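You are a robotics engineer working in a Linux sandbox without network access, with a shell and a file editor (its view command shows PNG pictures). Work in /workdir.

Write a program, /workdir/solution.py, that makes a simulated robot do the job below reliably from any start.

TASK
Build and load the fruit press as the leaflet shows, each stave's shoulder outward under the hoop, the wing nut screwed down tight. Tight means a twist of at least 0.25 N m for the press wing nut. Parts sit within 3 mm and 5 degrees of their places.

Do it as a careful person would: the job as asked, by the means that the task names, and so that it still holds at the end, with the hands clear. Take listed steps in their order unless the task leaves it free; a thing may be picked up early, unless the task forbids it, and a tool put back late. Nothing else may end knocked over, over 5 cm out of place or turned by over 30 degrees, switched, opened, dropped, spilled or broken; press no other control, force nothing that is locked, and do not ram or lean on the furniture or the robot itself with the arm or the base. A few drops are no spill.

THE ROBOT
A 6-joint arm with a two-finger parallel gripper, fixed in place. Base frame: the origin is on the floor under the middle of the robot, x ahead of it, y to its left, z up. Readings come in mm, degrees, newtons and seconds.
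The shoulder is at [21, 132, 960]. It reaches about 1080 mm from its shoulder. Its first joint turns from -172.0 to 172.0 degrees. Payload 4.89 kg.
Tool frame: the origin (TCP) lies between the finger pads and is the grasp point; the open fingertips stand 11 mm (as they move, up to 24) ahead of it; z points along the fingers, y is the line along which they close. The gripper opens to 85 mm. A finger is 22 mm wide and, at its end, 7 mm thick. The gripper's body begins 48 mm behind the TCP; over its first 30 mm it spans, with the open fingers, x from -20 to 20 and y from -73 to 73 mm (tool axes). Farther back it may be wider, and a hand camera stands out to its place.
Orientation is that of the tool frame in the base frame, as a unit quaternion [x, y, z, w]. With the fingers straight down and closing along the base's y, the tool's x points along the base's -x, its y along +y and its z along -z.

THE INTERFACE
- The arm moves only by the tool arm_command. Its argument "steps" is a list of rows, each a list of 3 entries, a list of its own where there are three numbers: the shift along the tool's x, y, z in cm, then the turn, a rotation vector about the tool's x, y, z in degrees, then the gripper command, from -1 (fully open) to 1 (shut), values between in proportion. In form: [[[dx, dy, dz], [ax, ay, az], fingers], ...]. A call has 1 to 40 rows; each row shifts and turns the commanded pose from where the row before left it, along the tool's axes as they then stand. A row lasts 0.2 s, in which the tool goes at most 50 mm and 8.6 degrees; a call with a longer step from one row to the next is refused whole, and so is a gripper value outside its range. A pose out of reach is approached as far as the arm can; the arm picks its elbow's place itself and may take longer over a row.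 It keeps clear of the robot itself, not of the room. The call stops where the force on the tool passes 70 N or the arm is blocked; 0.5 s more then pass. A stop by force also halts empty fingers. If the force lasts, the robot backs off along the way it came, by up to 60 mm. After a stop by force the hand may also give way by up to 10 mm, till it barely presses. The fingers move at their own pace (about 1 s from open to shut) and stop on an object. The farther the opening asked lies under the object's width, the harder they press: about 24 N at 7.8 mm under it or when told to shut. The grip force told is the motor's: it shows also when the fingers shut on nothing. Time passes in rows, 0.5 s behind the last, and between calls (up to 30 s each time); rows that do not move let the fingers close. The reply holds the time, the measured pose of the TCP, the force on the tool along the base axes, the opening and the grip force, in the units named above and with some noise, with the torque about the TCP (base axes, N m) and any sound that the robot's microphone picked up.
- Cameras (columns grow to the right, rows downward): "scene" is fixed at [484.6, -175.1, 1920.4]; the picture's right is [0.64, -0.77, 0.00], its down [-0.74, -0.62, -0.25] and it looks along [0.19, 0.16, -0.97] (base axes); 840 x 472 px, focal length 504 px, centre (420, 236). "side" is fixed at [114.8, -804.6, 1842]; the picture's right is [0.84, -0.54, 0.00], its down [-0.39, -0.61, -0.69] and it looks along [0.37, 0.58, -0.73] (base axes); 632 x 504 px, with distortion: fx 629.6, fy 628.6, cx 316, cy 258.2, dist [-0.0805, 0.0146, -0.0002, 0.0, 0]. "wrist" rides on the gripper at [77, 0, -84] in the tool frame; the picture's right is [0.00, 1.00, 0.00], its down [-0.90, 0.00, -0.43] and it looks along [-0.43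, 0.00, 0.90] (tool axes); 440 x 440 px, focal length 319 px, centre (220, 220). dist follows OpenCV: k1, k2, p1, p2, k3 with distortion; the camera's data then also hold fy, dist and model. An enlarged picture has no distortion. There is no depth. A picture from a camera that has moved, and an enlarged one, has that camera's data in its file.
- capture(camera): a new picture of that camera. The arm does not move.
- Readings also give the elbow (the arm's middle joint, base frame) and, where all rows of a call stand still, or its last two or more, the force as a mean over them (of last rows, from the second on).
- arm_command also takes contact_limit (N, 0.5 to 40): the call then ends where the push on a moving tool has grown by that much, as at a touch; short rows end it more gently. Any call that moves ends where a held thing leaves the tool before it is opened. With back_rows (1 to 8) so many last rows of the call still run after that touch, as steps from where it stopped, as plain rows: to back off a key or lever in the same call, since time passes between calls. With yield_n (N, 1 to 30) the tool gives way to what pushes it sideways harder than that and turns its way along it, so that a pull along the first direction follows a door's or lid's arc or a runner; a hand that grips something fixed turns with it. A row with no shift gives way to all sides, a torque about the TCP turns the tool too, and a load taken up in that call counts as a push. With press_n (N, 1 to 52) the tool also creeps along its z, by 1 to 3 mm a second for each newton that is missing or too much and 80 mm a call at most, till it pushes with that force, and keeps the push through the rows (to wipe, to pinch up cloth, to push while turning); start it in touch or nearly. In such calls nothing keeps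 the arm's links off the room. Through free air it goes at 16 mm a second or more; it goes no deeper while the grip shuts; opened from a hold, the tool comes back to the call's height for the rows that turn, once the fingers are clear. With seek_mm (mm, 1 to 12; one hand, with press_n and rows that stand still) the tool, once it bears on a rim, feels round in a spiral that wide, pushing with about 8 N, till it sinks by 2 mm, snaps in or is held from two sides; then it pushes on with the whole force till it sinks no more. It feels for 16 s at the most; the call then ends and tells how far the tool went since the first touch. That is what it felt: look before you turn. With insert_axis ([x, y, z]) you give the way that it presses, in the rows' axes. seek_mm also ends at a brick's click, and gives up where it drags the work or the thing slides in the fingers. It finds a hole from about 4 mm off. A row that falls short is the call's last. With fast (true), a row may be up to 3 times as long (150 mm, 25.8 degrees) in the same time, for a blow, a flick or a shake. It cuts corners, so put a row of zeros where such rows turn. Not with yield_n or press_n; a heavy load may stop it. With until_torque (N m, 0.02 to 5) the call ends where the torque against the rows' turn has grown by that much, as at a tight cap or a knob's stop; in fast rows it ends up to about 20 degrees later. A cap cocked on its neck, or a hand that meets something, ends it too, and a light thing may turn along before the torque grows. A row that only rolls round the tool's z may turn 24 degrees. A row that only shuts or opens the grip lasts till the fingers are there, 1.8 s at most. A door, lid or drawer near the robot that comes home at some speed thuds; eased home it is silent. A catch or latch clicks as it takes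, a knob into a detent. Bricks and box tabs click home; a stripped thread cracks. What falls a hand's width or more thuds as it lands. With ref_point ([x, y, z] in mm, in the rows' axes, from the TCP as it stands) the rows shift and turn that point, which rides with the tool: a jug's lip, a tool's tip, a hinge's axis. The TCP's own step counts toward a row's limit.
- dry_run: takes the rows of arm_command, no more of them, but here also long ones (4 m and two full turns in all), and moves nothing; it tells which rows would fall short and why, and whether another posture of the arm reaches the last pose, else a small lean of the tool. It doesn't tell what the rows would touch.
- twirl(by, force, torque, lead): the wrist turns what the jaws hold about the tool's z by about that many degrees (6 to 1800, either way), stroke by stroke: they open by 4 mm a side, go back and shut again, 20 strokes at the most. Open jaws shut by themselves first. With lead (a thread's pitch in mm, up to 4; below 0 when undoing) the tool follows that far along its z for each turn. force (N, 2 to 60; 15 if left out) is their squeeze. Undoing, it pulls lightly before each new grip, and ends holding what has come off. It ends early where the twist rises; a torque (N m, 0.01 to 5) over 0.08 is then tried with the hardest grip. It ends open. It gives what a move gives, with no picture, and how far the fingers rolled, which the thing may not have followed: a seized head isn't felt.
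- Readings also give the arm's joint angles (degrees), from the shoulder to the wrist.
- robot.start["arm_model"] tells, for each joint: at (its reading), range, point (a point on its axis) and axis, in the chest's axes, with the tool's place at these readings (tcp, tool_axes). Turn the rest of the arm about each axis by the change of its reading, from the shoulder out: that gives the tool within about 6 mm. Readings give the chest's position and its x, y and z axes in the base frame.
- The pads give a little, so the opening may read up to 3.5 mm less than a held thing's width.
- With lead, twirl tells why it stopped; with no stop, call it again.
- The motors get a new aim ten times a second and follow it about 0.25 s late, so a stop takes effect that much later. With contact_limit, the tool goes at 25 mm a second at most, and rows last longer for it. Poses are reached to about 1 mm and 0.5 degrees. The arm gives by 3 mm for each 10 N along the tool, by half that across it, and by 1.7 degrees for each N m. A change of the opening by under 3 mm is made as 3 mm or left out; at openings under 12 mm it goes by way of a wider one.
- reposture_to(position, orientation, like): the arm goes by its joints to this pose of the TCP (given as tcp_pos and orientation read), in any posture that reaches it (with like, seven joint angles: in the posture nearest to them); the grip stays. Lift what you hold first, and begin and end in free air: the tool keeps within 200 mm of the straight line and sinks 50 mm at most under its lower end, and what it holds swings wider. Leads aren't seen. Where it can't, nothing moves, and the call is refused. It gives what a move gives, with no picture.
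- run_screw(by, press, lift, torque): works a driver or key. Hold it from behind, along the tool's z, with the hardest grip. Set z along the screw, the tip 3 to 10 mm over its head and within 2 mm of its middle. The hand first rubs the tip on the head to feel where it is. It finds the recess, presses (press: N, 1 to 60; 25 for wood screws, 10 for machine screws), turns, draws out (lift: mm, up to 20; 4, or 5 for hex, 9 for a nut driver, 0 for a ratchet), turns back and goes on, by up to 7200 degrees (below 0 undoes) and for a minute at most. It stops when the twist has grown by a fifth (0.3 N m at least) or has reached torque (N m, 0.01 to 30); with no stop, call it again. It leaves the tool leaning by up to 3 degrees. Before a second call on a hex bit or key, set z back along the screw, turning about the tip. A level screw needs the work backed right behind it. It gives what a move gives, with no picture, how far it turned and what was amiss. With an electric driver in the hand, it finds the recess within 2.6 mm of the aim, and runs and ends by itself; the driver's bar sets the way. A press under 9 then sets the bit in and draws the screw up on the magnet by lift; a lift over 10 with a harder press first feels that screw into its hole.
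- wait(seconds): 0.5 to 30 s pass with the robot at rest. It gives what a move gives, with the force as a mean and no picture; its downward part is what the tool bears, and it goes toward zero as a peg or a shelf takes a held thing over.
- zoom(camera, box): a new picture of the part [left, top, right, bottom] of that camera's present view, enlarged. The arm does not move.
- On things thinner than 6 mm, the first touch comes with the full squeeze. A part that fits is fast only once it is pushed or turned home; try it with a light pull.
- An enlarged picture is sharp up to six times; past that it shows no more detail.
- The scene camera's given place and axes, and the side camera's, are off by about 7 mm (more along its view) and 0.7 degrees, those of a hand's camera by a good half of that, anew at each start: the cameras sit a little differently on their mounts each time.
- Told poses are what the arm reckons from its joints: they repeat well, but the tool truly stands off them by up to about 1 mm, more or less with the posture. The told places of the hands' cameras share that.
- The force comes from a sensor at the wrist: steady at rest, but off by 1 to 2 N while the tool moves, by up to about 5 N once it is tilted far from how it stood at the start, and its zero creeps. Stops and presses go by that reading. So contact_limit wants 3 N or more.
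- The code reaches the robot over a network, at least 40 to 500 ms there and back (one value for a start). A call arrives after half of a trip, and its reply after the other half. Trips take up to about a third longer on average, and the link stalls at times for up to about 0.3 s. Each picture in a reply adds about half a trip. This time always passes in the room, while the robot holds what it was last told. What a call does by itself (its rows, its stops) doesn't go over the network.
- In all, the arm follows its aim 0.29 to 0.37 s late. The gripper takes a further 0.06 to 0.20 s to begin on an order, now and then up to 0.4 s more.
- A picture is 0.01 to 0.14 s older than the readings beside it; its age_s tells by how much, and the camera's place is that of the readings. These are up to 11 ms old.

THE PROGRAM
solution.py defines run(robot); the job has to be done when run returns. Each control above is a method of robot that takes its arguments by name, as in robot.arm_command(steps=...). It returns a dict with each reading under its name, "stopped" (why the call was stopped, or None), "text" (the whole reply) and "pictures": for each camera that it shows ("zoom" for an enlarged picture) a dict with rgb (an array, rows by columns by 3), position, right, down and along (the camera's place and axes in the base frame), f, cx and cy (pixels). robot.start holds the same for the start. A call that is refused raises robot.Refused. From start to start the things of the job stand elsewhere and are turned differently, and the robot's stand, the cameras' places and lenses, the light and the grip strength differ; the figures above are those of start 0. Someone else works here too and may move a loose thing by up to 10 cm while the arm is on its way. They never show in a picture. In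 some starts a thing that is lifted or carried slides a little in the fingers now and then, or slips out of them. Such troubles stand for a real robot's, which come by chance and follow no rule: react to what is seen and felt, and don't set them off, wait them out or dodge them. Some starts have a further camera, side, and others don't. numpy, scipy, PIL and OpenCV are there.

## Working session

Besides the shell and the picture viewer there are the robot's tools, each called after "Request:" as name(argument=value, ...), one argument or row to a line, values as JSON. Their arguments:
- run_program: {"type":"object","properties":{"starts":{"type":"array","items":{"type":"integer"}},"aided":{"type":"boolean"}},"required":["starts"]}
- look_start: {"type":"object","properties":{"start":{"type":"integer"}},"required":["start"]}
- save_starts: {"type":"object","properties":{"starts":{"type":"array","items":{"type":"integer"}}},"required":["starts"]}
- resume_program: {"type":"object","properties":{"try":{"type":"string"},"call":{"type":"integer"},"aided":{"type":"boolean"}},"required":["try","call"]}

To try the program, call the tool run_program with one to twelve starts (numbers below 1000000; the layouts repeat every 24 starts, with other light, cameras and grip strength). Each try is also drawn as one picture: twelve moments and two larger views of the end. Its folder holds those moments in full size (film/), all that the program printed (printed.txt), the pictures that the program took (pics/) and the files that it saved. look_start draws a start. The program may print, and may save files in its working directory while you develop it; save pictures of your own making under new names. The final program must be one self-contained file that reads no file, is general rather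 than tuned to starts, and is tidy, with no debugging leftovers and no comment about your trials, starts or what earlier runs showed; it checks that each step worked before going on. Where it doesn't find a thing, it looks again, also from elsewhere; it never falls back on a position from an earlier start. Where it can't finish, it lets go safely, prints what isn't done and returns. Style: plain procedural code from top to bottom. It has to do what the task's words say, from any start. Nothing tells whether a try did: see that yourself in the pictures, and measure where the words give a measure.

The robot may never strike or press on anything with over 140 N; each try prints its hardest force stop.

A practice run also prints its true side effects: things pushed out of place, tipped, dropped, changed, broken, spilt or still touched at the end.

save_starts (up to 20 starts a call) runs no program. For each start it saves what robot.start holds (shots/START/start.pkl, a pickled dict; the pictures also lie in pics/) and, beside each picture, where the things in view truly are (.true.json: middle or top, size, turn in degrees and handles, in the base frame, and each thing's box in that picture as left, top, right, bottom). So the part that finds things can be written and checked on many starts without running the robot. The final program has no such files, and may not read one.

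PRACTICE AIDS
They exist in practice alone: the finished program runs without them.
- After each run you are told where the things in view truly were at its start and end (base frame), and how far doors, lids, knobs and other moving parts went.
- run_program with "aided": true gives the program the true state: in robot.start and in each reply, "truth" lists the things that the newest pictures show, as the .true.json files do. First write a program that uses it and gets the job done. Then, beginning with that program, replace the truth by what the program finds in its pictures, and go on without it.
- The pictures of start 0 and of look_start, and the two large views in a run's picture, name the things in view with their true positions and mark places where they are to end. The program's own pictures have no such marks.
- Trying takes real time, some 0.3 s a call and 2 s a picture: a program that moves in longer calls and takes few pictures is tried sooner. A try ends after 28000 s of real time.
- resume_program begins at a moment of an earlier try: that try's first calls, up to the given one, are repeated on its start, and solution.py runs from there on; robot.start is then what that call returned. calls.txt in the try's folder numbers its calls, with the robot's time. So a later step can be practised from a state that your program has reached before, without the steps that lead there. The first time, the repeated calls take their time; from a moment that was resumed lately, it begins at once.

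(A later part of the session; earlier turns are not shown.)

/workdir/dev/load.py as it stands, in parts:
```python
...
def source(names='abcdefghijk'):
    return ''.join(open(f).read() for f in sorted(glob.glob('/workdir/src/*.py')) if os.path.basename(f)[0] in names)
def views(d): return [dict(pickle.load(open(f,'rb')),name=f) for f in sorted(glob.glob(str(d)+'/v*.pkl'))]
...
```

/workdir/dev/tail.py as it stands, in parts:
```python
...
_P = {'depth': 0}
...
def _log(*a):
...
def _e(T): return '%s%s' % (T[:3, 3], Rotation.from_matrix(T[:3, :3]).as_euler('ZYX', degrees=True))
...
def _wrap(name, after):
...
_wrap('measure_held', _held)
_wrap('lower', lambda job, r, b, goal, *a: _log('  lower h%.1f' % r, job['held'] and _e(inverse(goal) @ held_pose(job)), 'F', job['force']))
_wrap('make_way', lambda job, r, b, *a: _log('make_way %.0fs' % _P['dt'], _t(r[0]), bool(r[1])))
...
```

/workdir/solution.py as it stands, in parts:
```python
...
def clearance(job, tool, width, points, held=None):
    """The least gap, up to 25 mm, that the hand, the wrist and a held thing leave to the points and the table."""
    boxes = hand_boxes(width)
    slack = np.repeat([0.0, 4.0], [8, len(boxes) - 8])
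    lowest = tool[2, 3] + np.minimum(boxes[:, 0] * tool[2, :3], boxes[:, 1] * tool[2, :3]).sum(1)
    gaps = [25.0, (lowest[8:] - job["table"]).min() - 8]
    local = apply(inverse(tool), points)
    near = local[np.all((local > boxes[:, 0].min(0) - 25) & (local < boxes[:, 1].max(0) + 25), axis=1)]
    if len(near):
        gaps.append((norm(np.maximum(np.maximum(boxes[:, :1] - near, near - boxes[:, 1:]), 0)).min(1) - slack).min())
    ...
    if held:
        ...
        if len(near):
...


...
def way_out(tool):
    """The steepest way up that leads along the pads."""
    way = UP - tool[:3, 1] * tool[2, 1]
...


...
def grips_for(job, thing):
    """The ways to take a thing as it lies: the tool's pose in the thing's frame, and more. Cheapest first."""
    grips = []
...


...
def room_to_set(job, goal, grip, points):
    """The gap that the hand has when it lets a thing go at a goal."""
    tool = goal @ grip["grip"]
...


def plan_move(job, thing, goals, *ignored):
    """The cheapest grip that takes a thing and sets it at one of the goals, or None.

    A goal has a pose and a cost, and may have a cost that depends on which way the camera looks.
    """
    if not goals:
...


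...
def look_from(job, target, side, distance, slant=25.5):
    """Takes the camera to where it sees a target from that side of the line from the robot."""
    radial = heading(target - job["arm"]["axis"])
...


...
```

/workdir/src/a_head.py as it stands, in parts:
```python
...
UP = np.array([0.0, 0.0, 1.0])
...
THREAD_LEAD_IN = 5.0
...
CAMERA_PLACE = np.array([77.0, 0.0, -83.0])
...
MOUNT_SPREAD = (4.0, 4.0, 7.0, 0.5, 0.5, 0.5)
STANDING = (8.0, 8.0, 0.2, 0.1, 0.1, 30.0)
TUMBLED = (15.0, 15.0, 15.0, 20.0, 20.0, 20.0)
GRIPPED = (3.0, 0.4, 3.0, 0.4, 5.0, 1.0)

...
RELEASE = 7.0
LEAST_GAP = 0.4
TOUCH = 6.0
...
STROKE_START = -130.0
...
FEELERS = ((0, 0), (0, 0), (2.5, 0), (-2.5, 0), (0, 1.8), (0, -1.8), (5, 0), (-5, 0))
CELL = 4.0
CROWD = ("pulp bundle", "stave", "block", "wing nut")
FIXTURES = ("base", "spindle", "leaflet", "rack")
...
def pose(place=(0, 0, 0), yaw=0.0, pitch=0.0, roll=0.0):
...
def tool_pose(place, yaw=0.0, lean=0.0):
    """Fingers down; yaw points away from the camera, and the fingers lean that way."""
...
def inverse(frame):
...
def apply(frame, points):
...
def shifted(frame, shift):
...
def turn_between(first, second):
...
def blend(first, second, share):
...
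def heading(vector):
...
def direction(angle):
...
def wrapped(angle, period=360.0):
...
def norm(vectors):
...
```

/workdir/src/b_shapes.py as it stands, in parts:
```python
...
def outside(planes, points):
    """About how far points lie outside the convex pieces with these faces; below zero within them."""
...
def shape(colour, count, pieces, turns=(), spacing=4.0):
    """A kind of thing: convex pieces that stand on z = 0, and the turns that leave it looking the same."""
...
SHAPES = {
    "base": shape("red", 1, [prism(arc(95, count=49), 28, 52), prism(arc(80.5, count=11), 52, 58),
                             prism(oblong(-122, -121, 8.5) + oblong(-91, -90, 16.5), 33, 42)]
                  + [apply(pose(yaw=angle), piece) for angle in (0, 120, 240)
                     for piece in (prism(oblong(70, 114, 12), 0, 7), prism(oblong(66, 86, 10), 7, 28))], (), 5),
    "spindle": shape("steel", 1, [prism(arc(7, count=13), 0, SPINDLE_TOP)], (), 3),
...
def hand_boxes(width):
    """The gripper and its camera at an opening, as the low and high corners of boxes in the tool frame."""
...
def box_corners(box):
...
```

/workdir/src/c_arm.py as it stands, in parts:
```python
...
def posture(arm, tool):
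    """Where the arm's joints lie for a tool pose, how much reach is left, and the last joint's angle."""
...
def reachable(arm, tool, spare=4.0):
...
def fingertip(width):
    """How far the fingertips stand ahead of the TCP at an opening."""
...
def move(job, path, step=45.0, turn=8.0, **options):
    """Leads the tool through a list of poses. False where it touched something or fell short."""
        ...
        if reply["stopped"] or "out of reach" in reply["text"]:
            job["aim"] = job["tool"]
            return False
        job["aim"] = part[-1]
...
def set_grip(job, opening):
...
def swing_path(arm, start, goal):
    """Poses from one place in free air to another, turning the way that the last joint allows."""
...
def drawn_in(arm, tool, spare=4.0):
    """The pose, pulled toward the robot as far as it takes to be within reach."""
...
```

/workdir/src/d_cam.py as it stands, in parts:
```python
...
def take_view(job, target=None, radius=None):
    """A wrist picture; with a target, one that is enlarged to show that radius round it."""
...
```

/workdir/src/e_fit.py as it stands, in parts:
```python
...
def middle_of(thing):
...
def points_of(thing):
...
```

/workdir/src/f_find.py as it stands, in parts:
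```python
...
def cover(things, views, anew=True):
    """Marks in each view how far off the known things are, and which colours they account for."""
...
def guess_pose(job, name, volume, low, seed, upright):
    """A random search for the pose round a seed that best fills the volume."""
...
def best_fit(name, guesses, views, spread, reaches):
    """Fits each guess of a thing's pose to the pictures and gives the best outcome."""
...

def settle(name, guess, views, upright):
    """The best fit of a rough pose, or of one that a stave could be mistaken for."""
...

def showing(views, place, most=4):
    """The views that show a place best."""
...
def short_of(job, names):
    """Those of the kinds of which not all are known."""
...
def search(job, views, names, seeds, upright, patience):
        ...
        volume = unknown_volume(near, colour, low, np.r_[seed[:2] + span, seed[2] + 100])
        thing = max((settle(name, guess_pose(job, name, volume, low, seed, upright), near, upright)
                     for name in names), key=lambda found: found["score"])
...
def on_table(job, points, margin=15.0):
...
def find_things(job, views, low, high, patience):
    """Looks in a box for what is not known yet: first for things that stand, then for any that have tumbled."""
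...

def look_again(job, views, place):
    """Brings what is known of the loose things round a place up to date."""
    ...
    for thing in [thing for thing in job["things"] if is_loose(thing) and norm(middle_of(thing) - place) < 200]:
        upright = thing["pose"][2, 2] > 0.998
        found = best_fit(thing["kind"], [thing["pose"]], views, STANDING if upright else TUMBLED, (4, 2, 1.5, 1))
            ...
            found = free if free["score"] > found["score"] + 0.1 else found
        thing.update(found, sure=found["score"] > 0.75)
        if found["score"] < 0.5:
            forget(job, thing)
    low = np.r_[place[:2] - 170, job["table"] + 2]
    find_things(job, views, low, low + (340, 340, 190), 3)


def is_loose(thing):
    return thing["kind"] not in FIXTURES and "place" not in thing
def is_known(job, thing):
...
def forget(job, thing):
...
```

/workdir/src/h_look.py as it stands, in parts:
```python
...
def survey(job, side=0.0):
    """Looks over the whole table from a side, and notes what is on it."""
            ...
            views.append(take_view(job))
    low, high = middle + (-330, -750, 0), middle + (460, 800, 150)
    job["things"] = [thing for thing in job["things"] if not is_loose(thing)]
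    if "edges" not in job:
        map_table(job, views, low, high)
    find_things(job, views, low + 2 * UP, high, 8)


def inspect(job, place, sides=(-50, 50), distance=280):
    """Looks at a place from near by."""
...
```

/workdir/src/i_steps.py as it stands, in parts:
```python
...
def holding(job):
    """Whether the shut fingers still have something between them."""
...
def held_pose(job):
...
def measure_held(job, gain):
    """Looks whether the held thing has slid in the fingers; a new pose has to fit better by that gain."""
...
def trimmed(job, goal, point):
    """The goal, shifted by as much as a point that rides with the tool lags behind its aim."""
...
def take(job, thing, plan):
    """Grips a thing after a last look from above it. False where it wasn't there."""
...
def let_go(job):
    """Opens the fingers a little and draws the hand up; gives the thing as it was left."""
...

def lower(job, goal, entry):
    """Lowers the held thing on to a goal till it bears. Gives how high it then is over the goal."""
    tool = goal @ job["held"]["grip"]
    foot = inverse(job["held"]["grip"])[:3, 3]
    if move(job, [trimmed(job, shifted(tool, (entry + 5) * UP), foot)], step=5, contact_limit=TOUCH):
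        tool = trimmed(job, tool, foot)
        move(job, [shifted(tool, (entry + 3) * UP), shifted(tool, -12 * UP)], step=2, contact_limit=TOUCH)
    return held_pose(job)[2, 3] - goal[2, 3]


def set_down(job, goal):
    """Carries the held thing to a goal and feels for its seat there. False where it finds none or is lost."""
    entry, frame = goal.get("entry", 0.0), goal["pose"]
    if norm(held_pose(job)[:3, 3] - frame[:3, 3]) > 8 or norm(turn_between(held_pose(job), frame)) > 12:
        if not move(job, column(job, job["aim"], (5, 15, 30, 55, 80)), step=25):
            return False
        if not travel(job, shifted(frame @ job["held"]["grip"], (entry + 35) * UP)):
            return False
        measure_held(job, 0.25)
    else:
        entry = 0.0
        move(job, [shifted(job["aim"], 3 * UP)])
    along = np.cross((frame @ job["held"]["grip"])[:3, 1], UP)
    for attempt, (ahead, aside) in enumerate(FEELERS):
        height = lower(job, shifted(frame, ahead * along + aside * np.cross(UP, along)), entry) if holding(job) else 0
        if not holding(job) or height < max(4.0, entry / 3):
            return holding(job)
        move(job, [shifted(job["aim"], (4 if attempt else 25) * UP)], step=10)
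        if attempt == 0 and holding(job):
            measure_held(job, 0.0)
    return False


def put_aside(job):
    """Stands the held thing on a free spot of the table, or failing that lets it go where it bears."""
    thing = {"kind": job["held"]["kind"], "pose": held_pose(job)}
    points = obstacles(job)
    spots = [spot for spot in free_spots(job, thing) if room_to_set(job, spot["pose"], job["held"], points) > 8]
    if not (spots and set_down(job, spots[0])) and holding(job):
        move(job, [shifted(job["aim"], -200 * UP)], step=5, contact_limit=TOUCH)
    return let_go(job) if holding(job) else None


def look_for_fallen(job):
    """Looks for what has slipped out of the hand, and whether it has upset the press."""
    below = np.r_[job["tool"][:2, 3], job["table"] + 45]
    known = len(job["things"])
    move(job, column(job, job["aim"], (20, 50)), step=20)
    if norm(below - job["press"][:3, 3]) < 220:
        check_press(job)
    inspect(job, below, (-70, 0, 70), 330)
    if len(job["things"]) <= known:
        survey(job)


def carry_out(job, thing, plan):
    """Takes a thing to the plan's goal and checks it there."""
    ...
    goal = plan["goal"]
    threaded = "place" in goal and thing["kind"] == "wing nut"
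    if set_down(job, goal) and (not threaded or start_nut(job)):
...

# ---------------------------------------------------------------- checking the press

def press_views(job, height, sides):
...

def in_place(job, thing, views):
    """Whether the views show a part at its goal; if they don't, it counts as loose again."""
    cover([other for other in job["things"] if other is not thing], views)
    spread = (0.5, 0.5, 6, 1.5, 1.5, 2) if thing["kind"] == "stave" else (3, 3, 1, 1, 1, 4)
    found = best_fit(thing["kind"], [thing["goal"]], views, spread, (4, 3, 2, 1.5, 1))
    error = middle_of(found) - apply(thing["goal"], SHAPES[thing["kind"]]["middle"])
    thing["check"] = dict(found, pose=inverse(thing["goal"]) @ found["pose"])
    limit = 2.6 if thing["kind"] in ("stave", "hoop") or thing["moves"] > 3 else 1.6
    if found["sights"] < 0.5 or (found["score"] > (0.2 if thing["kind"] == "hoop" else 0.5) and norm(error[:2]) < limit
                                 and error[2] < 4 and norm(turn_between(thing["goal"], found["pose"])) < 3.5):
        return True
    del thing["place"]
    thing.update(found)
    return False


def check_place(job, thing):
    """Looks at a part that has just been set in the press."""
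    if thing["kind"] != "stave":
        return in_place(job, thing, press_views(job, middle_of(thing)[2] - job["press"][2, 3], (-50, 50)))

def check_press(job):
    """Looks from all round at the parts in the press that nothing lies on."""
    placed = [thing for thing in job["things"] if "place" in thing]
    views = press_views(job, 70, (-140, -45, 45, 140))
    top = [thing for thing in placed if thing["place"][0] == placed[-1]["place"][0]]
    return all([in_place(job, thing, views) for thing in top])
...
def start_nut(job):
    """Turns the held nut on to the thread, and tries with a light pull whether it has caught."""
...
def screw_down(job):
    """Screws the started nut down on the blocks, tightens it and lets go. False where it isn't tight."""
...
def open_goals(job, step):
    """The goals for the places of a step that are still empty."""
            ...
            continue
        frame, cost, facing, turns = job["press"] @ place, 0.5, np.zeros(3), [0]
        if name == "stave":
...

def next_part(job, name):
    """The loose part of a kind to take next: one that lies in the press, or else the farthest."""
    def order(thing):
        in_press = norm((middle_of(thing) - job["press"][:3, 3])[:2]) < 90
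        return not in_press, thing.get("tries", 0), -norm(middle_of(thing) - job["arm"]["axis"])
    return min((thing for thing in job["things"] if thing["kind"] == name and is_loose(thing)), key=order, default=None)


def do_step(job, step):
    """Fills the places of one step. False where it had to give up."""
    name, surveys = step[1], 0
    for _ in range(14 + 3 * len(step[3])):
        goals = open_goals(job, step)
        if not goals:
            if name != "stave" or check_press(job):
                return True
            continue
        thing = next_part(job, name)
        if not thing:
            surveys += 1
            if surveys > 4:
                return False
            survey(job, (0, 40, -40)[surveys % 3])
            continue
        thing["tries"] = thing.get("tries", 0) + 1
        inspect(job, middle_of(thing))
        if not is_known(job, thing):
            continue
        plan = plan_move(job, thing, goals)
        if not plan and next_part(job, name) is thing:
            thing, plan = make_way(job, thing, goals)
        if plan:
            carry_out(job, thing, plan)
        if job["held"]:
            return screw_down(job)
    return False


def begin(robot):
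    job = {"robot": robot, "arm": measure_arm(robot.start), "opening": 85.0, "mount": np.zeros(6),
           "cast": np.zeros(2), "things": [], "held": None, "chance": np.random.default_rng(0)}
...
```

```bash
cd /workdir && cat > src/g_plan.py <<'E'


# ---------------------------------------------------------------- planning grips

# For each kind: the axis along which the fingers close, the point between the pads, the width there,
# a cost, and how far the hand may lean.
GRIPS = {
    "pulp bundle": [(0, (-0.3, side * 22, 56), 39.7, 0, 30) for side in (-1, 1)]
                   + [(0, (-2.2, side * 30, 56), 37.2, 4, 15) for side in (-1, 1)] + [(0, (0, 0, 48), 41, 0, 135)],
    "board": [(0, (-0.7, side * 22, 12), 43.2, 0, 30) for side in (-1, 1)]
             + [(0, (-2.1, side * 31, 12), 40.4, 4, 15) for side in (-1, 1)] + [(0, (0, 0, 12), 44.4, 0, 135)],
    "stave": [(0, (-1.8, 0, 92), 10, 0, 15), (0, (-1.8, 0, 94.5), 10, 0.5, 60), (1, (-2, 0, 90), 29.6, 3, 135),
              (0, (0, 0, 58), 13.4, 4, 135), (1, (0, 0, 58), 29.6, 4, 135)],
    "hoop": [(1, (side * 85, 0, 12), 16, 0, 45) for side in (-1, 1)],
    "block": [(1, (offset, 0, 22), 22, abs(offset) / 15, 135) for offset in (-28, -22, 0, 22, 28)],
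    "wing nut": [(1, (0, 0, 22), 36, 0, 180)],
}


def obstacles(job, *ignored):
    return np.vstack([points_of(thing) for thing in job["things"] if not any(thing is other for other in ignored)])


def around(points, place, radius):
    return points[norm(points[:, :2] - place[:2]) < radius]


def clearance(job, tool, width, points, held=None):
    """The least gap, up to 25 mm, that the hand, the wrist and a held thing leave to the points and the table."""
    boxes = hand_boxes(width)
    slack = np.repeat([0.0, 4.0], [8, len(boxes) - 8])
    lowest = tool[2, 3] + np.minimum(boxes[:, 0] * tool[2, :3], boxes[:, 1] * tool[2, :3]).sum(1)
    gaps = [25.0, (lowest[8:] - job["table"]).min() - 8]
    local = apply(inverse(tool), points)
    near = local[np.all((local > boxes[:, 0].min(0) - 25) & (local < boxes[:, 1].max(0) + 25), axis=1)]
    if len(near):
        gaps.append((norm(np.maximum(np.maximum(boxes[:, :1] - near, near - boxes[:, 1:]), 0)).min(1) - slack).min())
    joints = np.vstack([posture(job["arm"], tool)["joints"], apply(tool, (0, 0, -170))])
    high = points[points[:, 2] > joints[:, 2].min() - 95][::2]
    gaps.append(joints[:, 2].min() - job["table"] - 80)
    for a, b in zip(joints, joints[1:]) if len(high) else ():
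        share = np.clip((high - a) @ (b - a) / norm(b - a) ** 2, 0, 1)
        gaps.append(norm(high - a - np.outer(share, b - a)).min() - 70)
    if held:
        kind = SHAPES[held["kind"]]
        near = apply(held["grip"], local)
        near = near[np.all(abs(near - kind["middle"]) < np.ptp(kind["corners"], axis=0) / 2 + 25, axis=1)]
        if len(near):
            gaps.append(outside(kind["planes"], near).min())
    return min(gaps)


def lowest_finger(tool, width):
    return min(apply(tool, box_corners(box))[:, 2].min() for box in hand_boxes(width)[:8])


def way_out(tool):
    """The steepest way up that leads along the pads."""
    way = UP - tool[:3, 1] * tool[2, 1]
    return way / norm(way)


def column(job, tool, heights):
    return [drawn_in(job["arm"], shifted(tool, height * way_out(tool))) for height in heights]


def grips_for(job, thing):
    """The ways to take a thing as it lies: the tool's pose in the thing's frame, and more. Cheapest first."""
    grips = []
    for (axis, point, width, cost, most), side in itertools.product(GRIPS[thing["kind"]], (0, 180)):
        for lean in range(-most, most + 1, 15):
            tool = thing["pose"] @ tool_pose(point, side + 90 * (axis == 0), lean) @ pose((0, 0, 11 - fingertip(width)))
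            if tool[2, 2] > -0.49 or abs(tool[2, 1]) > 0.6:
                continue
            lift = max(0.0, job["table"] + 1.5 - lowest_finger(tool, width))
            if lift < 13:
                grips.append({"kind": thing["kind"], "grip": inverse(thing["pose"]) @ shifted(tool, lift * way_out(tool)),
                              "width": width, "cost": cost + lean_cost(tool)})
    return sorted(grips, key=lambda grip: grip["cost"])


def lean_cost(tool):
    return (np.degrees(np.arccos(min(1.0, -tool[2, 2]))) / 15) ** 1.5 / 2


def room_to_take(job, thing, grip, points):
    """The gap that the hand has in coming down on a thing, and the best opening for that."""
    tool = thing["pose"] @ grip["grip"]
    if not reachable(job["arm"], shifted(tool, 30 * UP)):
        return 0.0, 0.0
    room, opening = max((min(clearance(job, tool, grip["width"] + extra, points), extra / 2), grip["width"] + extra)
                        for extra in (22, 14, 9, 6))
    for frame in column(job, tool, (20, 45, 80)):
        if room > 0:
            room = min(room, clearance(job, frame, opening, points))
    return room, opening


def room_to_set(job, goal, grip, points):
    """The gap that the hand has when it lets a thing go at a goal."""
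    tool = goal["pose"] @ grip["grip"]
    if tool[2, 2] > (-0.999 if goal.get("threaded") else -0.49) or lowest_finger(tool, grip["width"]) < job["table"] + 1:
        return 0.0
    if not (reachable(job["arm"], tool) and reachable(job["arm"], shifted(tool, 110 * UP))):
        return 0.0
    return min(clearance(job, shifted(tool, height * UP), grip["width"] + RELEASE, points) for height in (0, 20, 50))


def in_press(job, thing):
    return norm((middle_of(thing) - job["press"][:3, 3])[:2]) < 80


def plan_move(job, thing, goals, *ignored):
    """The cheapest grip that takes a thing and sets it at one of the goals, or None.

    A goal has a pose and a cost, and a further cost that depends on which way the camera faces.
    """
    points, best = obstacles(job, thing, *ignored), None
    nearby = around(points, middle_of(thing), 400)
    scenes = [around(points, goal["pose"][:3, 3], 400) for goal in goals]
    least = min((goal["cost"] - norm(goal["facing"]) for goal in goals), default=0)
    for grip in grips_for(job, thing) if goals else ():
        if best and grip["cost"] + least + 1.5 >= best["total"]:
            break
        room, opening = room_to_take(job, thing, grip, nearby)
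        for goal, scene in zip(goals, scenes) if room > (LEAST_GAP if in_press(job, thing) else 2.5) else ():
            tool = goal["pose"] @ grip["grip"]
            turn = abs(posture(job["arm"], tool)["roll"] - posture(job["arm"], thing["pose"] @ grip["grip"])["roll"])
            total = grip["cost"] + 12 / room + goal["cost"] + lean_cost(tool) + turn / 300 + tool[:3, 0] @ goal["facing"]
            if not best or total + 0.4 < best["total"]:
                gap = room_to_set(job, goal, grip, scene)
                if gap > LEAST_GAP and (not best or total + 4 / gap < best["total"]):
                    best = dict(grip, opening=opening, goal=goal, total=total + 4 / gap)
    return best


def free_spots(job, thing, attitude):
    """Goals on the bare table where a thing would rest in an attitude, clear of all else and within easy reach."""
    kind, spots = SHAPES[thing["kind"]], job["bare"][::7]
    reach = norm(spots - job["arm"]["axis"][:2])
    spots = spots[on_table(job, spots, 70) & (reach > 480) & (reach < 820)]
    resting = laid_flat(job, thing["kind"], attitude)
    resting[:2, 3] -= apply(resting, kind["middle"])[:2]
    others = obstacles(job, thing)[::9, :2]
    room = np.array([norm(others - spot).min() for spot in spots]) - norm(apply(resting, kind["corners"])[:, :2]).max()
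    away = norm(spots - middle_of(thing)[:2])
    costs = away / 150 + 200 / np.clip(room, 1, 80) + 2 * ~on_table(job, spots, 130)
    costs += 9 * (away < 90) * (thing["pose"][2, 2] > 0.99)
    goals = []
    while len(goals) < 32 and costs.min() < 20:
        spot, cost = spots[costs.argmin()], costs.min()
        goals += [{"pose": pose((*spot, 0), yaw) @ resting, "cost": cost, "facing": np.zeros(3)} for yaw in range(0, 360, 45)]
        costs[norm(spots - spot) < 60] = 99
    return goals


# ---------------------------------------------------------------- planning paths

def travel(job, goal):
    """Moves the hand to a pose in free air, over all that stands between."""
    points, held = obstacles(job), job["held"]
    width = job["width"] if held else max(job["width"], job["opening"])
    lowest = max(job["aim"][2, 3], goal[2, 3])
    if norm(goal[:2, 3] - job["aim"][:2, 3]) > 60:
        lowest = max(lowest, job["table"] + 145)
    for height in lowest + np.arange(0, 300, 20):
        out, back = ([drawn_in(job["arm"], shifted(end, lift * UP)) for lift in np.linspace(0, height - end[2, 3], 4)]
                     for end in (job["aim"], goal))
        across = swing_path(job["arm"], out[-1], back[-1])
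        if all(clearance(job, frame, width, points, held) > 16 for frame in across[:-1]):
            break
    out, back = (way[1:] + way[-1:] if way[-1][2, 3] - way[0][2, 3] > 3 else [] for way in (out, back))
    return move(job, out + across + back[::-1] + [goal])


def look_from(job, target, side, distance, slant=25.5):
    """Takes the camera to where it sees a target from that side of the line from the robot."""
    radial = heading(target - job["arm"]["axis"])
    eye = target + distance * (np.cos(np.radians(slant)) * UP - np.sin(np.radians(slant)) * direction(radial + side))
    while True:
        sight = target - eye
        tool = tool_pose((0, 0, 0), heading(sight), np.degrees(np.arctan2(norm(sight[:2]), -sight[2])) - 25.5)
        tool[:3, 3] = eye - apply(tool, CAMERA_PLACE)
        if posture(job["arm"], tool)["spare"] < 8:
            eye = eye - 10 * direction(radial)
        elif job["things"] and clearance(job, tool, 85, obstacles(job)) < 20:
            eye = eye + 10 * UP
        else:
            break
    job["opening"] = job["opening"] if job["held"] else 85
    return travel(job, tool)


def open_way(job, start, goal):
    """Points along a way for the held thing that keeps off other things and the table's edges."""
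    cell, low, held = 10.0, job["bare"].min(0) - 60, job["held"]
    places = low + cell * np.stack(np.indices(((job["bare"].max(0) + 60 - low) // cell).astype(int)), axis=-1)
    heights, points = np.zeros(places.shape[:2]), obstacles(job)

    def index(place):
        return tuple(np.clip(np.round((place[..., :2] - low) / cell).astype(int), 0, np.array(heights.shape) - 1).T)

    def widened(radius):
        span = np.arange(-(radius // cell), radius // cell + 1) * cell
        return ndimage.maximum_filter(heights, footprint=np.hypot(*np.meshgrid(span, span)) <= radius)

    np.maximum.at(heights, index(points), points[:, 2] - job["table"])
    lift = np.maximum(widened(norm(SHAPES[held["kind"]]["corners"][:, :2]).max() + 22), widened(75) - held["grip"][2, 3] - 25)
    edge = (places @ job["edges"][:, :2].T + job["edges"][:, 2]).max(-1)
    costs = 1 + ndimage.gaussian_filter(lift, 1) / 20 + widened(70) / 150 + np.maximum(0, edge / 60 + 2) ** 2
    costs += np.maximum(0, abs(norm(places - job["arm"]["axis"][:2]) - 660) - 220) / 10
    steps = np.array([(i, j) for i in (-1, 0, 1) for j in (-1, 0, 1) if i or j])
    total = np.full(costs.shape, np.inf)
    for _ in range(sum(costs.shape)):
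        total[index(goal)] = 0
        options = np.array([np.roll(total, -step, (0, 1)) + np.hypot(*step) * costs for step in steps])
        total = options.min(0)
    way = [index(start)]
    while way[-1] != index(goal):
        way.append(tuple((way[-1] + steps[options[:, *way[-1]].argmin()]) % costs.shape))
    way = ndimage.gaussian_filter1d(places[tuple(np.transpose(way))], 1.5, axis=0, mode="nearest")
    return np.vstack([start[:2], way[2:-2], goal[:2]])


def poses_along(kind, way, start, goal, turn, delay):
    """A thing's poses along a way, at the height of the start; it turns by an angle on the middle stretch."""
    marks = np.r_[0, np.cumsum(norm(np.diff(way, axis=0)))]
    first, last = max(min(40, marks[-1] / 3), delay * marks[-1]), marks[-1] - min(45, marks[-1] / 3)
    unturned = pose(yaw=-turn) @ goal
    count = int(max((last - first) / 20, np.hypot(turn, norm(turn_between(start, unturned))) / 7)) + 2
    stations = np.r_[np.linspace(0, first, int(first / 15) + 2)[:-1], np.linspace(first, last, count),
                     np.linspace(last, marks[-1], 6)[1:]]
    frames = []
    for mark in stations:
        share = np.clip((mark - first) / max(last - first, 1e-6), 0, 1)
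        frame = pose(yaw=share * turn) @ blend(start, unturned, share)
        middle = [np.interp(mark, marks, way[:, 0]), np.interp(mark, marks, way[:, 1]), apply(start, kind["middle"])[2]]
        frames.append(shifted(frame, middle - apply(frame, kind["middle"])))
    return frames, np.clip(np.minimum(stations, marks[-1] - stations) / 3, 2, 15)


def lowest_safe(job, tool, margin, points):
    """How high the tool has to be for the hand and the held thing to keep a margin from the points."""
    held = job["held"]
    corners = apply(tool @ inverse(held["grip"]), SHAPES[held["kind"]]["corners"])
    hanging = tool[2, 3] - min(corners[:, 2].min(), lowest_finger(tool, job["width"]))
    points = around(points, tool[:3, 3], 330)
    height = around(points, tool[:3, 3], 200)[:, 2].max(initial=job["table"]) + hanging + 25
    while height > job["table"] + hanging:
        gap = clearance(job, shifted(tool, (height - tool[2, 3]) * UP), job["width"], points, held) - margin
        if gap < 0:
            return height + 3
        height -= max(3, gap)
    return job["table"] + hanging


def carry(job, goal, door):
    """Carries the held thing to a pose, low and round what stands about; it comes in from the door's side."""
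    held, kind, points = job["held"], SHAPES[job["held"]["kind"]], obstacles(job)
    start, end = job["aim"] @ inverse(held["grip"]), apply(goal, kind["middle"])
    way = np.vstack([open_way(job, apply(start, kind["middle"]), end + door), end[:2]])
    change = Rotation.from_matrix(goal[:3, :3] @ start[:3, :3].T).as_quat()
    turn = wrapped(2 * heading(change[[3, 2]]))
    for angle, delay in itertools.product((turn, turn - np.copysign(360, turn)), (0, 0.3, 0.55)):
        frames, margins = poses_along(kind, way, start, goal, angle, delay)
        tools = [frame @ held["grip"] for frame in frames]
        if all(reachable(job["arm"], tool, 1) and tool[2, 2] < -0.4 for tool in tools):
            break
    else:
        return move(job, column(job, job["aim"], (5, 20, 50)), step=25) and travel(job, goal @ held["grip"])
    heights = np.array([lowest_safe(job, tool, margin, points) for tool, margin in zip(tools, margins)]) + 7
    heights[:3] = np.maximum(heights[:3], job["aim"][2, 3] + 6)
    heights[-6:] = np.maximum(heights[-6:], (goal @ held["grip"])[2, 3])
    heights = ndimage.grey_closing(ndimage.maximum_filter1d(heights, 3), 5)
    path = [drawn_in(job["arm"], shifted(tool, (height - tool[2, 3]) * UP), 1) for tool, height in zip(tools, heights)]
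    return (move(job, column(job, job["aim"], [4]) + path[:-4], step=21)
            and move(job, path[-4:] + [goal @ held["grip"]], step=10, contact_limit=TOUCH))
E
python - <<'E'
def sub(f,a,b,n=1):
    s=open('/workdir/src/'+f).read(); assert a in s,(f,a); open('/workdir/src/'+f,'w').write(s.replace(a,b) if n==0 else s.replace(a,b,n))
def between(f,a,b,new):
    s=open('/workdir/src/'+f).read(); i=s.index(a); j=s.index(b,i) if b else len(s); open('/workdir/src/'+f,'w').write(s[:i]+new+s[j:])
sub('c_arm.py','''            job["aim"] = job["tool"]
            return False''','''            if "left the tool" in reply["text"]:
                set_grip(job, 0)
            job["aim"] = job["tool"]
            return False''')
sub('a_head.py','GRIPPED = (3.0, 0.4, 3.0, 0.4, 5.0, 1.0)','GRIPPED = (4.0, 0.7, 3.0, 0.4, 5.0, 2.0)')
between('f_find.py','def settle(','def showing(','''def laid_flat(job, name, frame):
    """The nearest pose in which a thing rests on the table with one of its axes upright."""
    kind, axis = SHAPES[name], np.abs(frame[2, :3]).argmax()
    level = np.eye(4)
    level[:3, :3] = Rotation.align_vectors([UP], [frame[:3, axis] * np.sign(frame[2, axis])])[0].as_matrix()
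    result = shifted(level @ frame, apply(frame, kind["middle"]) - apply(level @ frame, kind["middle"]))
    return shifted(result, (job["table"] - (apply(result, kind["corners"])[:, 2].min() if axis < 2 or frame[2, 2] < 0
                                            else result[2, 3])) * UP)


def lies_flat(job, thing, slack):
    """Whether a thing rests on the table, to within some mm and degrees."""
    flat = laid_flat(job, thing["kind"], thing["pose"])
    height = middle_of(thing)[2] - apply(flat, SHAPES[thing["kind"]]["middle"])[2]
    return abs(height) < slack and norm(turn_between(flat, thing["pose"])) < 2 * slack


def settle(job, name, guess, views):
    """The best fit of a rough pose, or of one that a stave could be mistaken for."""
    kind, thing = SHAPES[name], {"kind": name, "pose": guess, "score": 0.0}
    reaches = (12, 8, 5, 3, 2) if name == "rack" else (7, 5, 3, 2, 1.5)

    def variants(frame, step):
        turns = itertools.product(range(0, 360, step), (0, 180) if frame[2, 2] < 0.9 else (0,))
        return [frame @ pose(kind["middle"], yaw, 0, roll) @ pose(-kind["middle"])
                for yaw, roll in (turns if name == "stave" else [(0, 0)])]

    if not lies_flat(job, thing, 1):
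        thing = best_fit(name, variants(guess, 90), views, TUMBLED, reaches)
    if lies_flat(job, thing, 12):
        flat = laid_flat(job, name, thing["pose"])
        guesses = variants(flat, 45) if flat[2, 2] > 0.9 else [laid_flat(job, name, one) for one in variants(flat, 90)]
        flat = best_fit(name, guesses, views, STANDING, reaches)
        thing = flat if flat["score"] > thing["score"] - 0.07 else thing
    thing["pose"] = max((thing["pose"] @ twin for twin in kind["twins"]), key=lambda frame: frame[2, 2])
    return thing


''')
sub('f_find.py','settle(name, guess_pose(job, name, volume, low, seed, upright), near, upright)','settle(job, name, guess_pose(job, name, volume, low, seed, upright), near)')
between('f_find.py','''        upright = thing["pose"][2, 2] > 0.998''','''        thing.update(found, sure''','''        flat = lies_flat(job, thing, 1.5)
        guess = laid_flat(job, thing["kind"], thing["pose"]) if flat else thing["pose"]
        spread = STANDING if flat else STACKED if guess[2, 2] > 0.998 else TUMBLED
        found = best_fit(thing["kind"], [guess], views, spread, (4, 2, 1.5, 1))
        if found["sights"] < 1.2:
            continue
        if found["score"] < 0.85 or spread == TUMBLED or flat and not (thing.get("sure") and guess[2, 2] > 0.9):
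            found = max(found, settle(job, thing["kind"], guess, views), key=lambda one: one["score"])
        if found["score"] < 0.8:
            free = best_fit(thing["kind"], [found["pose"]], views, TUMBLED, (7, 5, 3, 2, 1.5))
            found = free if free["score"] > found["score"] + 0.1 else found
''')
sub('a_head.py','STANDING = (8.0, 8.0, 0.2, 0.1, 0.1, 30.0)\n','STANDING = (8.0, 8.0, 0.02, 0.01, 0.01, 30.0)\nSTACKED = (4.0, 4.0, 0.5, 0.5, 0.5, 6.0)\n')
between('h_look.py','def inspect(',None,'''def inspect(job, place, sides=(-50, 50), distance=280, slant=25.5):
    """Looks at a place from near by."""
    target, views = np.r_[place[:2], max(place[2], job["table"] + 25)], []
    for side in sides:
        look_from(job, target, side, distance, slant)
        views.append(take_view(job))
    look_again(job, views, place)
    return views


def study(job, thing):
    """Looks at a thing before it is taken, and from more sides if it has tumbled. False where it isn't there."""
    if thing["pose"][2, 2] > 0.99:
        inspect(job, middle_of(thing))
    if is_known(job, thing) and thing["pose"][2, 2] <= 0.99:
        inspect(job, middle_of(thing), (-125, -45, 45, 125), 240, 38)
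    return is_known(job, thing)
''')
between('i_steps.py','def set_down(','def look_for_fallen(','''def set_down(job, goal):
    """Carries the held thing to a goal and feels for its seat there. False where it finds none or is lost."""
    entry, frame = goal.get("entry", 0.0), goal["pose"]
    if norm(held_pose(job)[:3, 3] - frame[:3, 3]) > 6 or norm(turn_between(held_pose(job), frame)) > 8:
        for _ in range(3):
            if carry(job, shifted(frame, (entry + 12) * UP), goal.get("door", 0)) or not holding(job):
                break
            move(job, column(job, job["aim"], [15]), step=10)
            measure_held(job, 0.1)
        else:
            return False
        if holding(job):
            measure_held(job, 0.25)
    else:
        entry = 0.0
        move(job, [shifted(job["aim"], 4 * UP)])
    for attempt, (ahead, aside) in enumerate(FEELERS):
        if not holding(job):
            break
        along = np.cross((frame @ job["held"]["grip"])[:3, 1], UP)
        if lower(job, shifted(frame, ahead * along + aside * np.cross(UP, along)), entry):
            return True
        move(job, [shifted(job["aim"], 5 * UP)])
        if attempt == 0 and holding(job):
            measure_held(job, 0.0)
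    return False


def put_aside(job):
    """Stands the held thing on a free spot of the table, or failing that lets it go where it bears."""
    thing = {"kind": job["held"]["kind"], "pose": held_pose(job)}
    points = obstacles(job)
    spot = next((spot for attitude in (pose(), thing["pose"]) for spot in free_spots(job, thing, attitude)
                 if room_to_set(job, spot, job["held"], points) > 8), None)
    if not (spot and set_down(job, spot)) and holding(job):
        move(job, [shifted(job["aim"], (job["table"] + 10 - job["aim"][2, 3]) * UP)], step=5, contact_limit=TOUCH)
    return let_go(job) if holding(job) else None


''')
between('i_steps.py','def lower(','def set_down(','''def lower(job, goal, entry):
    """Lowers the held thing till it bears. True where that is on the goal, and not on the rim of its entry."""
    tool = goal @ job["held"]["grip"]
    foot = inverse(job["held"]["grip"])[:3, 3]
    over = max(entry + 4, held_pose(job)[2, 3] - goal[2, 3] - 3)
    if move(job, [trimmed(job, shifted(tool, over * UP), foot)], step=5, contact_limit=TOUCH):
        tool = trimmed(job, tool, foot)
        move(job, [shifted(tool, (entry + 3) * UP), shifted(tool, -15 * UP)], step=2, contact_limit=TOUCH)
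    return holding(job) and held_pose(job)[2, 3] - goal[2, 3] < (9.0 if entry != THREAD_LEAD_IN else 3.5)


''')
between('i_steps.py','def look_for_fallen(','# ---------------------------------------------------------------- checking','''def look_for_fallen(job, name):
    """Looks for a part that has slipped out of the hand, and whether it has upset the press."""
    below = np.r_[job["tool"][:2, 3], job["table"] + 45]
    move(job, column(job, job["aim"], (20, 60, 100)), step=20)
    if norm(below - job["press"][:3, 3]) < 150:
        check_press(job)
    inspect(job, below, (-80, 0, 80), 330)
    if short_of(job, [name]):
        survey(job)


def carry_out(job, thing, plan):
    """Takes a thing to the plan's goal and checks it there."""
    if not take(job, thing, plan):
        return
    goal = plan["goal"]
    if not set_down(job, goal) or goal.get("threaded") and not start_nut(job):
        if not (holding(job) and put_aside(job)):
            look_for_fallen(job, thing["kind"])
    elif not goal.get("threaded"):
        thing = let_go(job)
        if "place" in goal:
            thing.update(place=goal["place"], goal=goal["pose"], pose=goal["pose"])
            check_place(job, thing)


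''')
between('i_steps.py','def in_place(','def check_place(','''def in_place(job, thing, views):
    """Whether the views show a part at its goal; if they don't, it counts as loose again."""
    name, goal = thing["kind"], thing["goal"]
    cover([other for other in job["things"] if other is not thing], views)
    found = best_fit(name, [goal], views, (0.3, 0.3, 6, 1, 1, 1) if name == "stave" else STACKED, (4, 3, 2, 1.5, 1))
    if found["score"] < 0.75 and name not in ("stave", "hoop"):
        guesses = [goal @ pose((x, y, 0), yaw) for x in (-5, 5) for y in (-5, 5) for yaw in (-12, 0, 12)]
        found = max(found, best_fit(name, guesses, views, STACKED, (7, 5, 3, 2, 1.5, 1)), key=lambda one: one["score"])
    error = middle_of(found) - apply(goal, SHAPES[name]["middle"])
    thing["check"] = dict(found, pose=inverse(goal) @ found["pose"])
    limit = 2.6 if name in ("stave", "hoop") or thing["moves"] > 3 else 1.6
    if found["sights"] < 0.5 or (found["score"] > (0.2 if name == "hoop" else 0.5) and norm(error[:2]) < limit
                                 and error[2] < 4 and norm(turn_between(goal, found["pose"])) < 3.5):
        return True
    del thing["place"]
    thing.update(found)
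    return False


''')
sub('i_steps.py','''    views = press_views(job, 70, (-140, -45, 45, 140))
''','''    views = press_views(job, 70, (-140, -45, 45, 140)) if placed else []
''')
between('i_steps.py','''        frame, cost, facing, turns = job''','def next_part(','''        frame, turns = job["press"] @ place, [0]
        goal = {"cost": 0.5, "facing": np.zeros(3), "entry": entry, "place": (words, index)}
        if name == "stave":
            before, after = ((index + side) % len(places) in filled for side in (-1, 1))
            goal.update(cost=1.5 - 0.7 * (before or after), facing=0.4 * (before - after) * frame[:3, 1],
                        door=45 * frame[:3, 0])
        elif name == "wing nut":
            tool = frame @ tool_pose((0, 0, 0))
            turn = posture(job["arm"], tool)["roll"] - STROKE_START
            turns = [turn, turn + 180]
            goal.update(cost=5, facing=-5 * (pose(yaw=turn) @ tool)[:3, 0], threaded=True)
        elif name in ("hoop", "block"):
            turns = [0, 180]
        goals += [dict(goal, pose=frame @ pose(yaw=turn)) for turn in turns]
    return goals


def plan_aside(job, thing, *ignored):
    """A plan that stands a thing on a free spot, or else lays it there as it lies now."""
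    plan = plan_move(job, thing, free_spots(job, thing, pose()), *ignored)
    if not plan and thing["pose"][2, 2] < 0.99:
        spots = free_spots(job, thing, thing["pose"])
        for spot in spots:
            spot["cost"] += 4 * spot["pose"][:3, 2] @ direction(heading(spot["pose"][:3, 3])) + 4
        plan = plan_move(job, thing, spots, *ignored)
    return plan


def in_the_way(job, thing, plan, others):
    """Those of the others that leave the hand no room to carry out a plan."""
    return [other for other in others if room_to_take(job, thing, plan, points_of(other))[0] <= 2.5
            or room_to_set(job, plan["goal"], plan, points_of(other)) <= LEAST_GAP]


def make_way(job, thing, goals, depth=0):
    """A thing to set aside, with its plan: the one that can't be put in as it stands, or one in its way."""
    others = [other for other in job["things"] if is_loose(other) and other is not thing]
    wish = plan_move(job, thing, goals, *others)
    crowded = wish and any(room_to_set(job, wish["goal"], wish, points_of(other)) <= LEAST_GAP for other in others)
    if not (crowded or wish and thing.get("moves", 0) > 1) and (plan := plan_aside(job, thing)):
        return thing, plan
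    wish = wish or plan_aside(job, thing, *others)
    for other in in_the_way(job, thing, wish, others) if wish and depth < 2 else ():
        if study(job, other) and (found := make_way(job, other, [], depth + 1))[1]:
            return found
    return thing, None


''')
between('i_steps.py','def next_part(','def begin(','''def next_part(job, name):
    """The loose part of a kind to take next: the one nearest to the press that hasn't given trouble."""
    def order(thing):
        return not in_press(job, thing), thing.get("tries", 0), norm(middle_of(thing) - job["press"][:3, 3])
    return min((thing for thing in job["things"] if thing["kind"] == name and is_loose(thing)), key=order, default=None)


def do_step(job, step):
    """Fills the places of one step. False where it had to give up."""
    name, surveys = step[1], 0
    for _ in range(20 + 4 * len(step[3])):
        goals = open_goals(job, step)
        if not goals:
            if name != "stave" or check_press(job):
                return True
            continue
        thing = next_part(job, name)
        if not thing:
            surveys += 1
            if surveys > 4:
                return False
            survey(job, (0, 40, -40)[surveys % 3])
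            continue
        if not study(job, thing):
            continue
        thing["tries"] = thing.get("tries", 0) + 1
        for goal in goals:
            goal["cost"] += norm(goal["pose"][:3, 3] - thing["pose"][:3, 3]) / (5 if in_press(job, thing) else 200)
        goals = sorted(goals, key=lambda goal: goal["cost"]) if thing["pose"][2, 2] > 0.95 else []
        plan = plan_move(job, thing, goals)
        if not plan and next_part(job, name) is thing:
            thing, plan = make_way(job, thing, goals)
        if plan:
            carry_out(job, thing, plan)
        elif thing["tries"] > 2:
            forget(job, thing)
        if job["held"]:
            return screw_down(job)
    return False


''')
sub('i_steps.py','''    survey(job)
    steps =''','''    survey(job)
    if short_of(job, GRIPS):
        survey(job, 40)
    steps =''')
s=open('/workdir/dev/tail.py').read()
s=s.replace("_wrap('lower', lambda job, r, b, goal, *a: _log('  lower h%.1f' % r, job['held'] and _e(inverse(goal) @ held_pose(job)), 'F', job['force']))","_wrap('lower', lambda job, r, b, goal, *a: _log('  lower', r, job['held'] and (inverse(goal) @ held_pose(job))[:3, 3]))\n_wrap('carry', lambda job, r, b, *a: _log('  carry', r, '%.1fs' % _P['dt'], job['tool'][:3, 3].round()))")
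open('/workdir/dev/tail.py','w').write(s)
E
./build.sh
```

```text
1606 solution.py
```

```bash
cd /workdir && python - <<'E'
def sub(f,a,b,n=1):
    s=open('/workdir/src/'+f).read(); assert a in s,(f,a); open('/workdir/src/'+f,'w').write(s.replace(a,b) if n==0 else s.replace(a,b,n))
def between(f,a,b,new):
    s=open('/workdir/src/'+f).read(); i=s.index(a); j=s.index(b,i) if b else len(s); open('/workdir/src/'+f,'w').write(s[:i]+new+s[j:])
between('f_find.py','def look_again(','def is_loose(','''def refresh(job, thing, views):
    """Fits a known thing anew, and forgets it where the views don't bear it out."""
    name, flat = thing["kind"], lies_flat(job, thing, 1.5)
    guess = laid_flat(job, name, thing["pose"]) if flat else thing["pose"]
    spread = STANDING if flat else STACKED if guess[2, 2] > 0.998 else TUMBLED
    found = best_fit(name, [guess], views, spread, (4, 2, 1.5, 1))
    if found["sights"] < 1.2:
        return
    if found["score"] < 0.85 or spread == TUMBLED or flat and not (thing.get("sure") and guess[2, 2] > 0.9):
        found = max(found, settle(job, name, guess, views), key=lambda one: one["score"])
    if found["score"] < 0.8:
        free = best_fit(name, [found["pose"]], views, TUMBLED, (7, 5, 3, 2, 1.5))
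        found = free if free["score"] > found["score"] + 0.1 else found
    thing.update(found, sure=found["score"] > 0.75)
    if found["score"] < (0.4 if name == "hoop" else 0.5):
        forget(job, thing)


def look_again(job, views, low, high, patience):
    """Brings what is known of the loose things in a box up to date."""
    cover(job["things"], views)
    for thing in [thing for thing in job["things"] if is_loose(thing)]:
        place = middle_of(thing)
        if np.all((place > low) & (place < high)) and (near := showing(views, place)):
            refresh(job, thing, near)
    find_things(job, views, low, high, patience)


''')
sub('h_look.py','''    job["things"] = [thing for thing in job["things"] if not is_loose(thing)]
''','')
sub('h_look.py','middle + (460, 800, 150)','middle + (460, 800, 190)')
sub('h_look.py','find_things(job, views, low + 2 * UP, high, 8)','look_again(job, views, low + 2 * UP, high, 8)')
sub('h_look.py','''    look_again(job, views, place)
''','''    low = np.r_[place[:2] - 170, job["table"] + 2]
    look_again(job, views, low, low + (340, 340, 190), 3)
''')
sub('i_steps.py','''        elif thing["tries"] > 2:
            forget(job, thing)
''','''        if thing.get("tries", 0) > 2:
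            forget(job, thing)
''')
E
cat dev/find0.py | head -40
```

```text
from load import *
exec(source()); G=globals()
_settle=settle; LOG=[]
def settle(name,guess,views,upright):
    r=_settle(name,guess,views,upright); LOG.append((name,upright,r)); return r
for s in [int(a) for a in sys.argv[1:]] or range(24,36):
    job,V=start(s,G); V=V[:11]; t0=time.time(); LOG.clear()
    job['chance']=np.random.default_rng(1); job['things']=[{'kind':'base','pose':job['base']},{'kind':'spindle','pose':job['base']@pose((0,0,42))}]
    low=np.array([400,-800,job['table']]); high=np.array([1150,750,job['table']+110])
    map_table(job,V,low,high); find_things(job,V,low+2*UP,high,8); [judge(t,V) for t in job['things'] if t['kind']=='leaflet']
    T=truth_things(V,G); out=[]
    for t in job['things'][2:]:
        c=[q for q in T if q['kind']==t['kind']]; e=''
        if c:
            q=min(c,key=lambda q:norm(q['pose'][:3,3]-t['pose'][:3,3])); d=norm(q['pose'][:2,3]-t['pose'][:2,3]); a=wrapped(heading(t['pose'][:3,0])-heading(q['pose'][:3,0]),180 if t['kind']=='block' else 360)
            if d<20: T=[x for x in T if x is not q]; e='(%.0f,%.0f,%.0f;%.0f)'%(*(t['pose'][:3,3]-q['pose'][:3,3]),a) if d>3 or abs(a)>8 else ''
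            elif t['kind']!='block': e='GHOST%s'%t['pose'][:3,3].round()
        out.append('%s%d%s%s'%(t['kind'][:2],t['score']*100,e,' TILT' if t['pose'][2,2]<.99 else ''))
    print(s,'%.0fs'%(time.time()-t0),len(LOG),' '.join(out),'MISSED' if T else '',[(t['kind'],t['pose'][:2,3]) for t in T])
    acc=[id(t) for t in job['things']]
    if short_of(job,SHAPES): print('SHORT',short_of(job,SHAPES))
    print('     rej',sorted(['%d%s%s'%(r['score']*100,n[:2],'' if u else '*') for n,u,r in LOG if id(r) not in acc and r['score']>.35])[::-1])
if len(sys.argv)==2:
    show([overlay(v,job['things'],G,1) for v in V],4)
```

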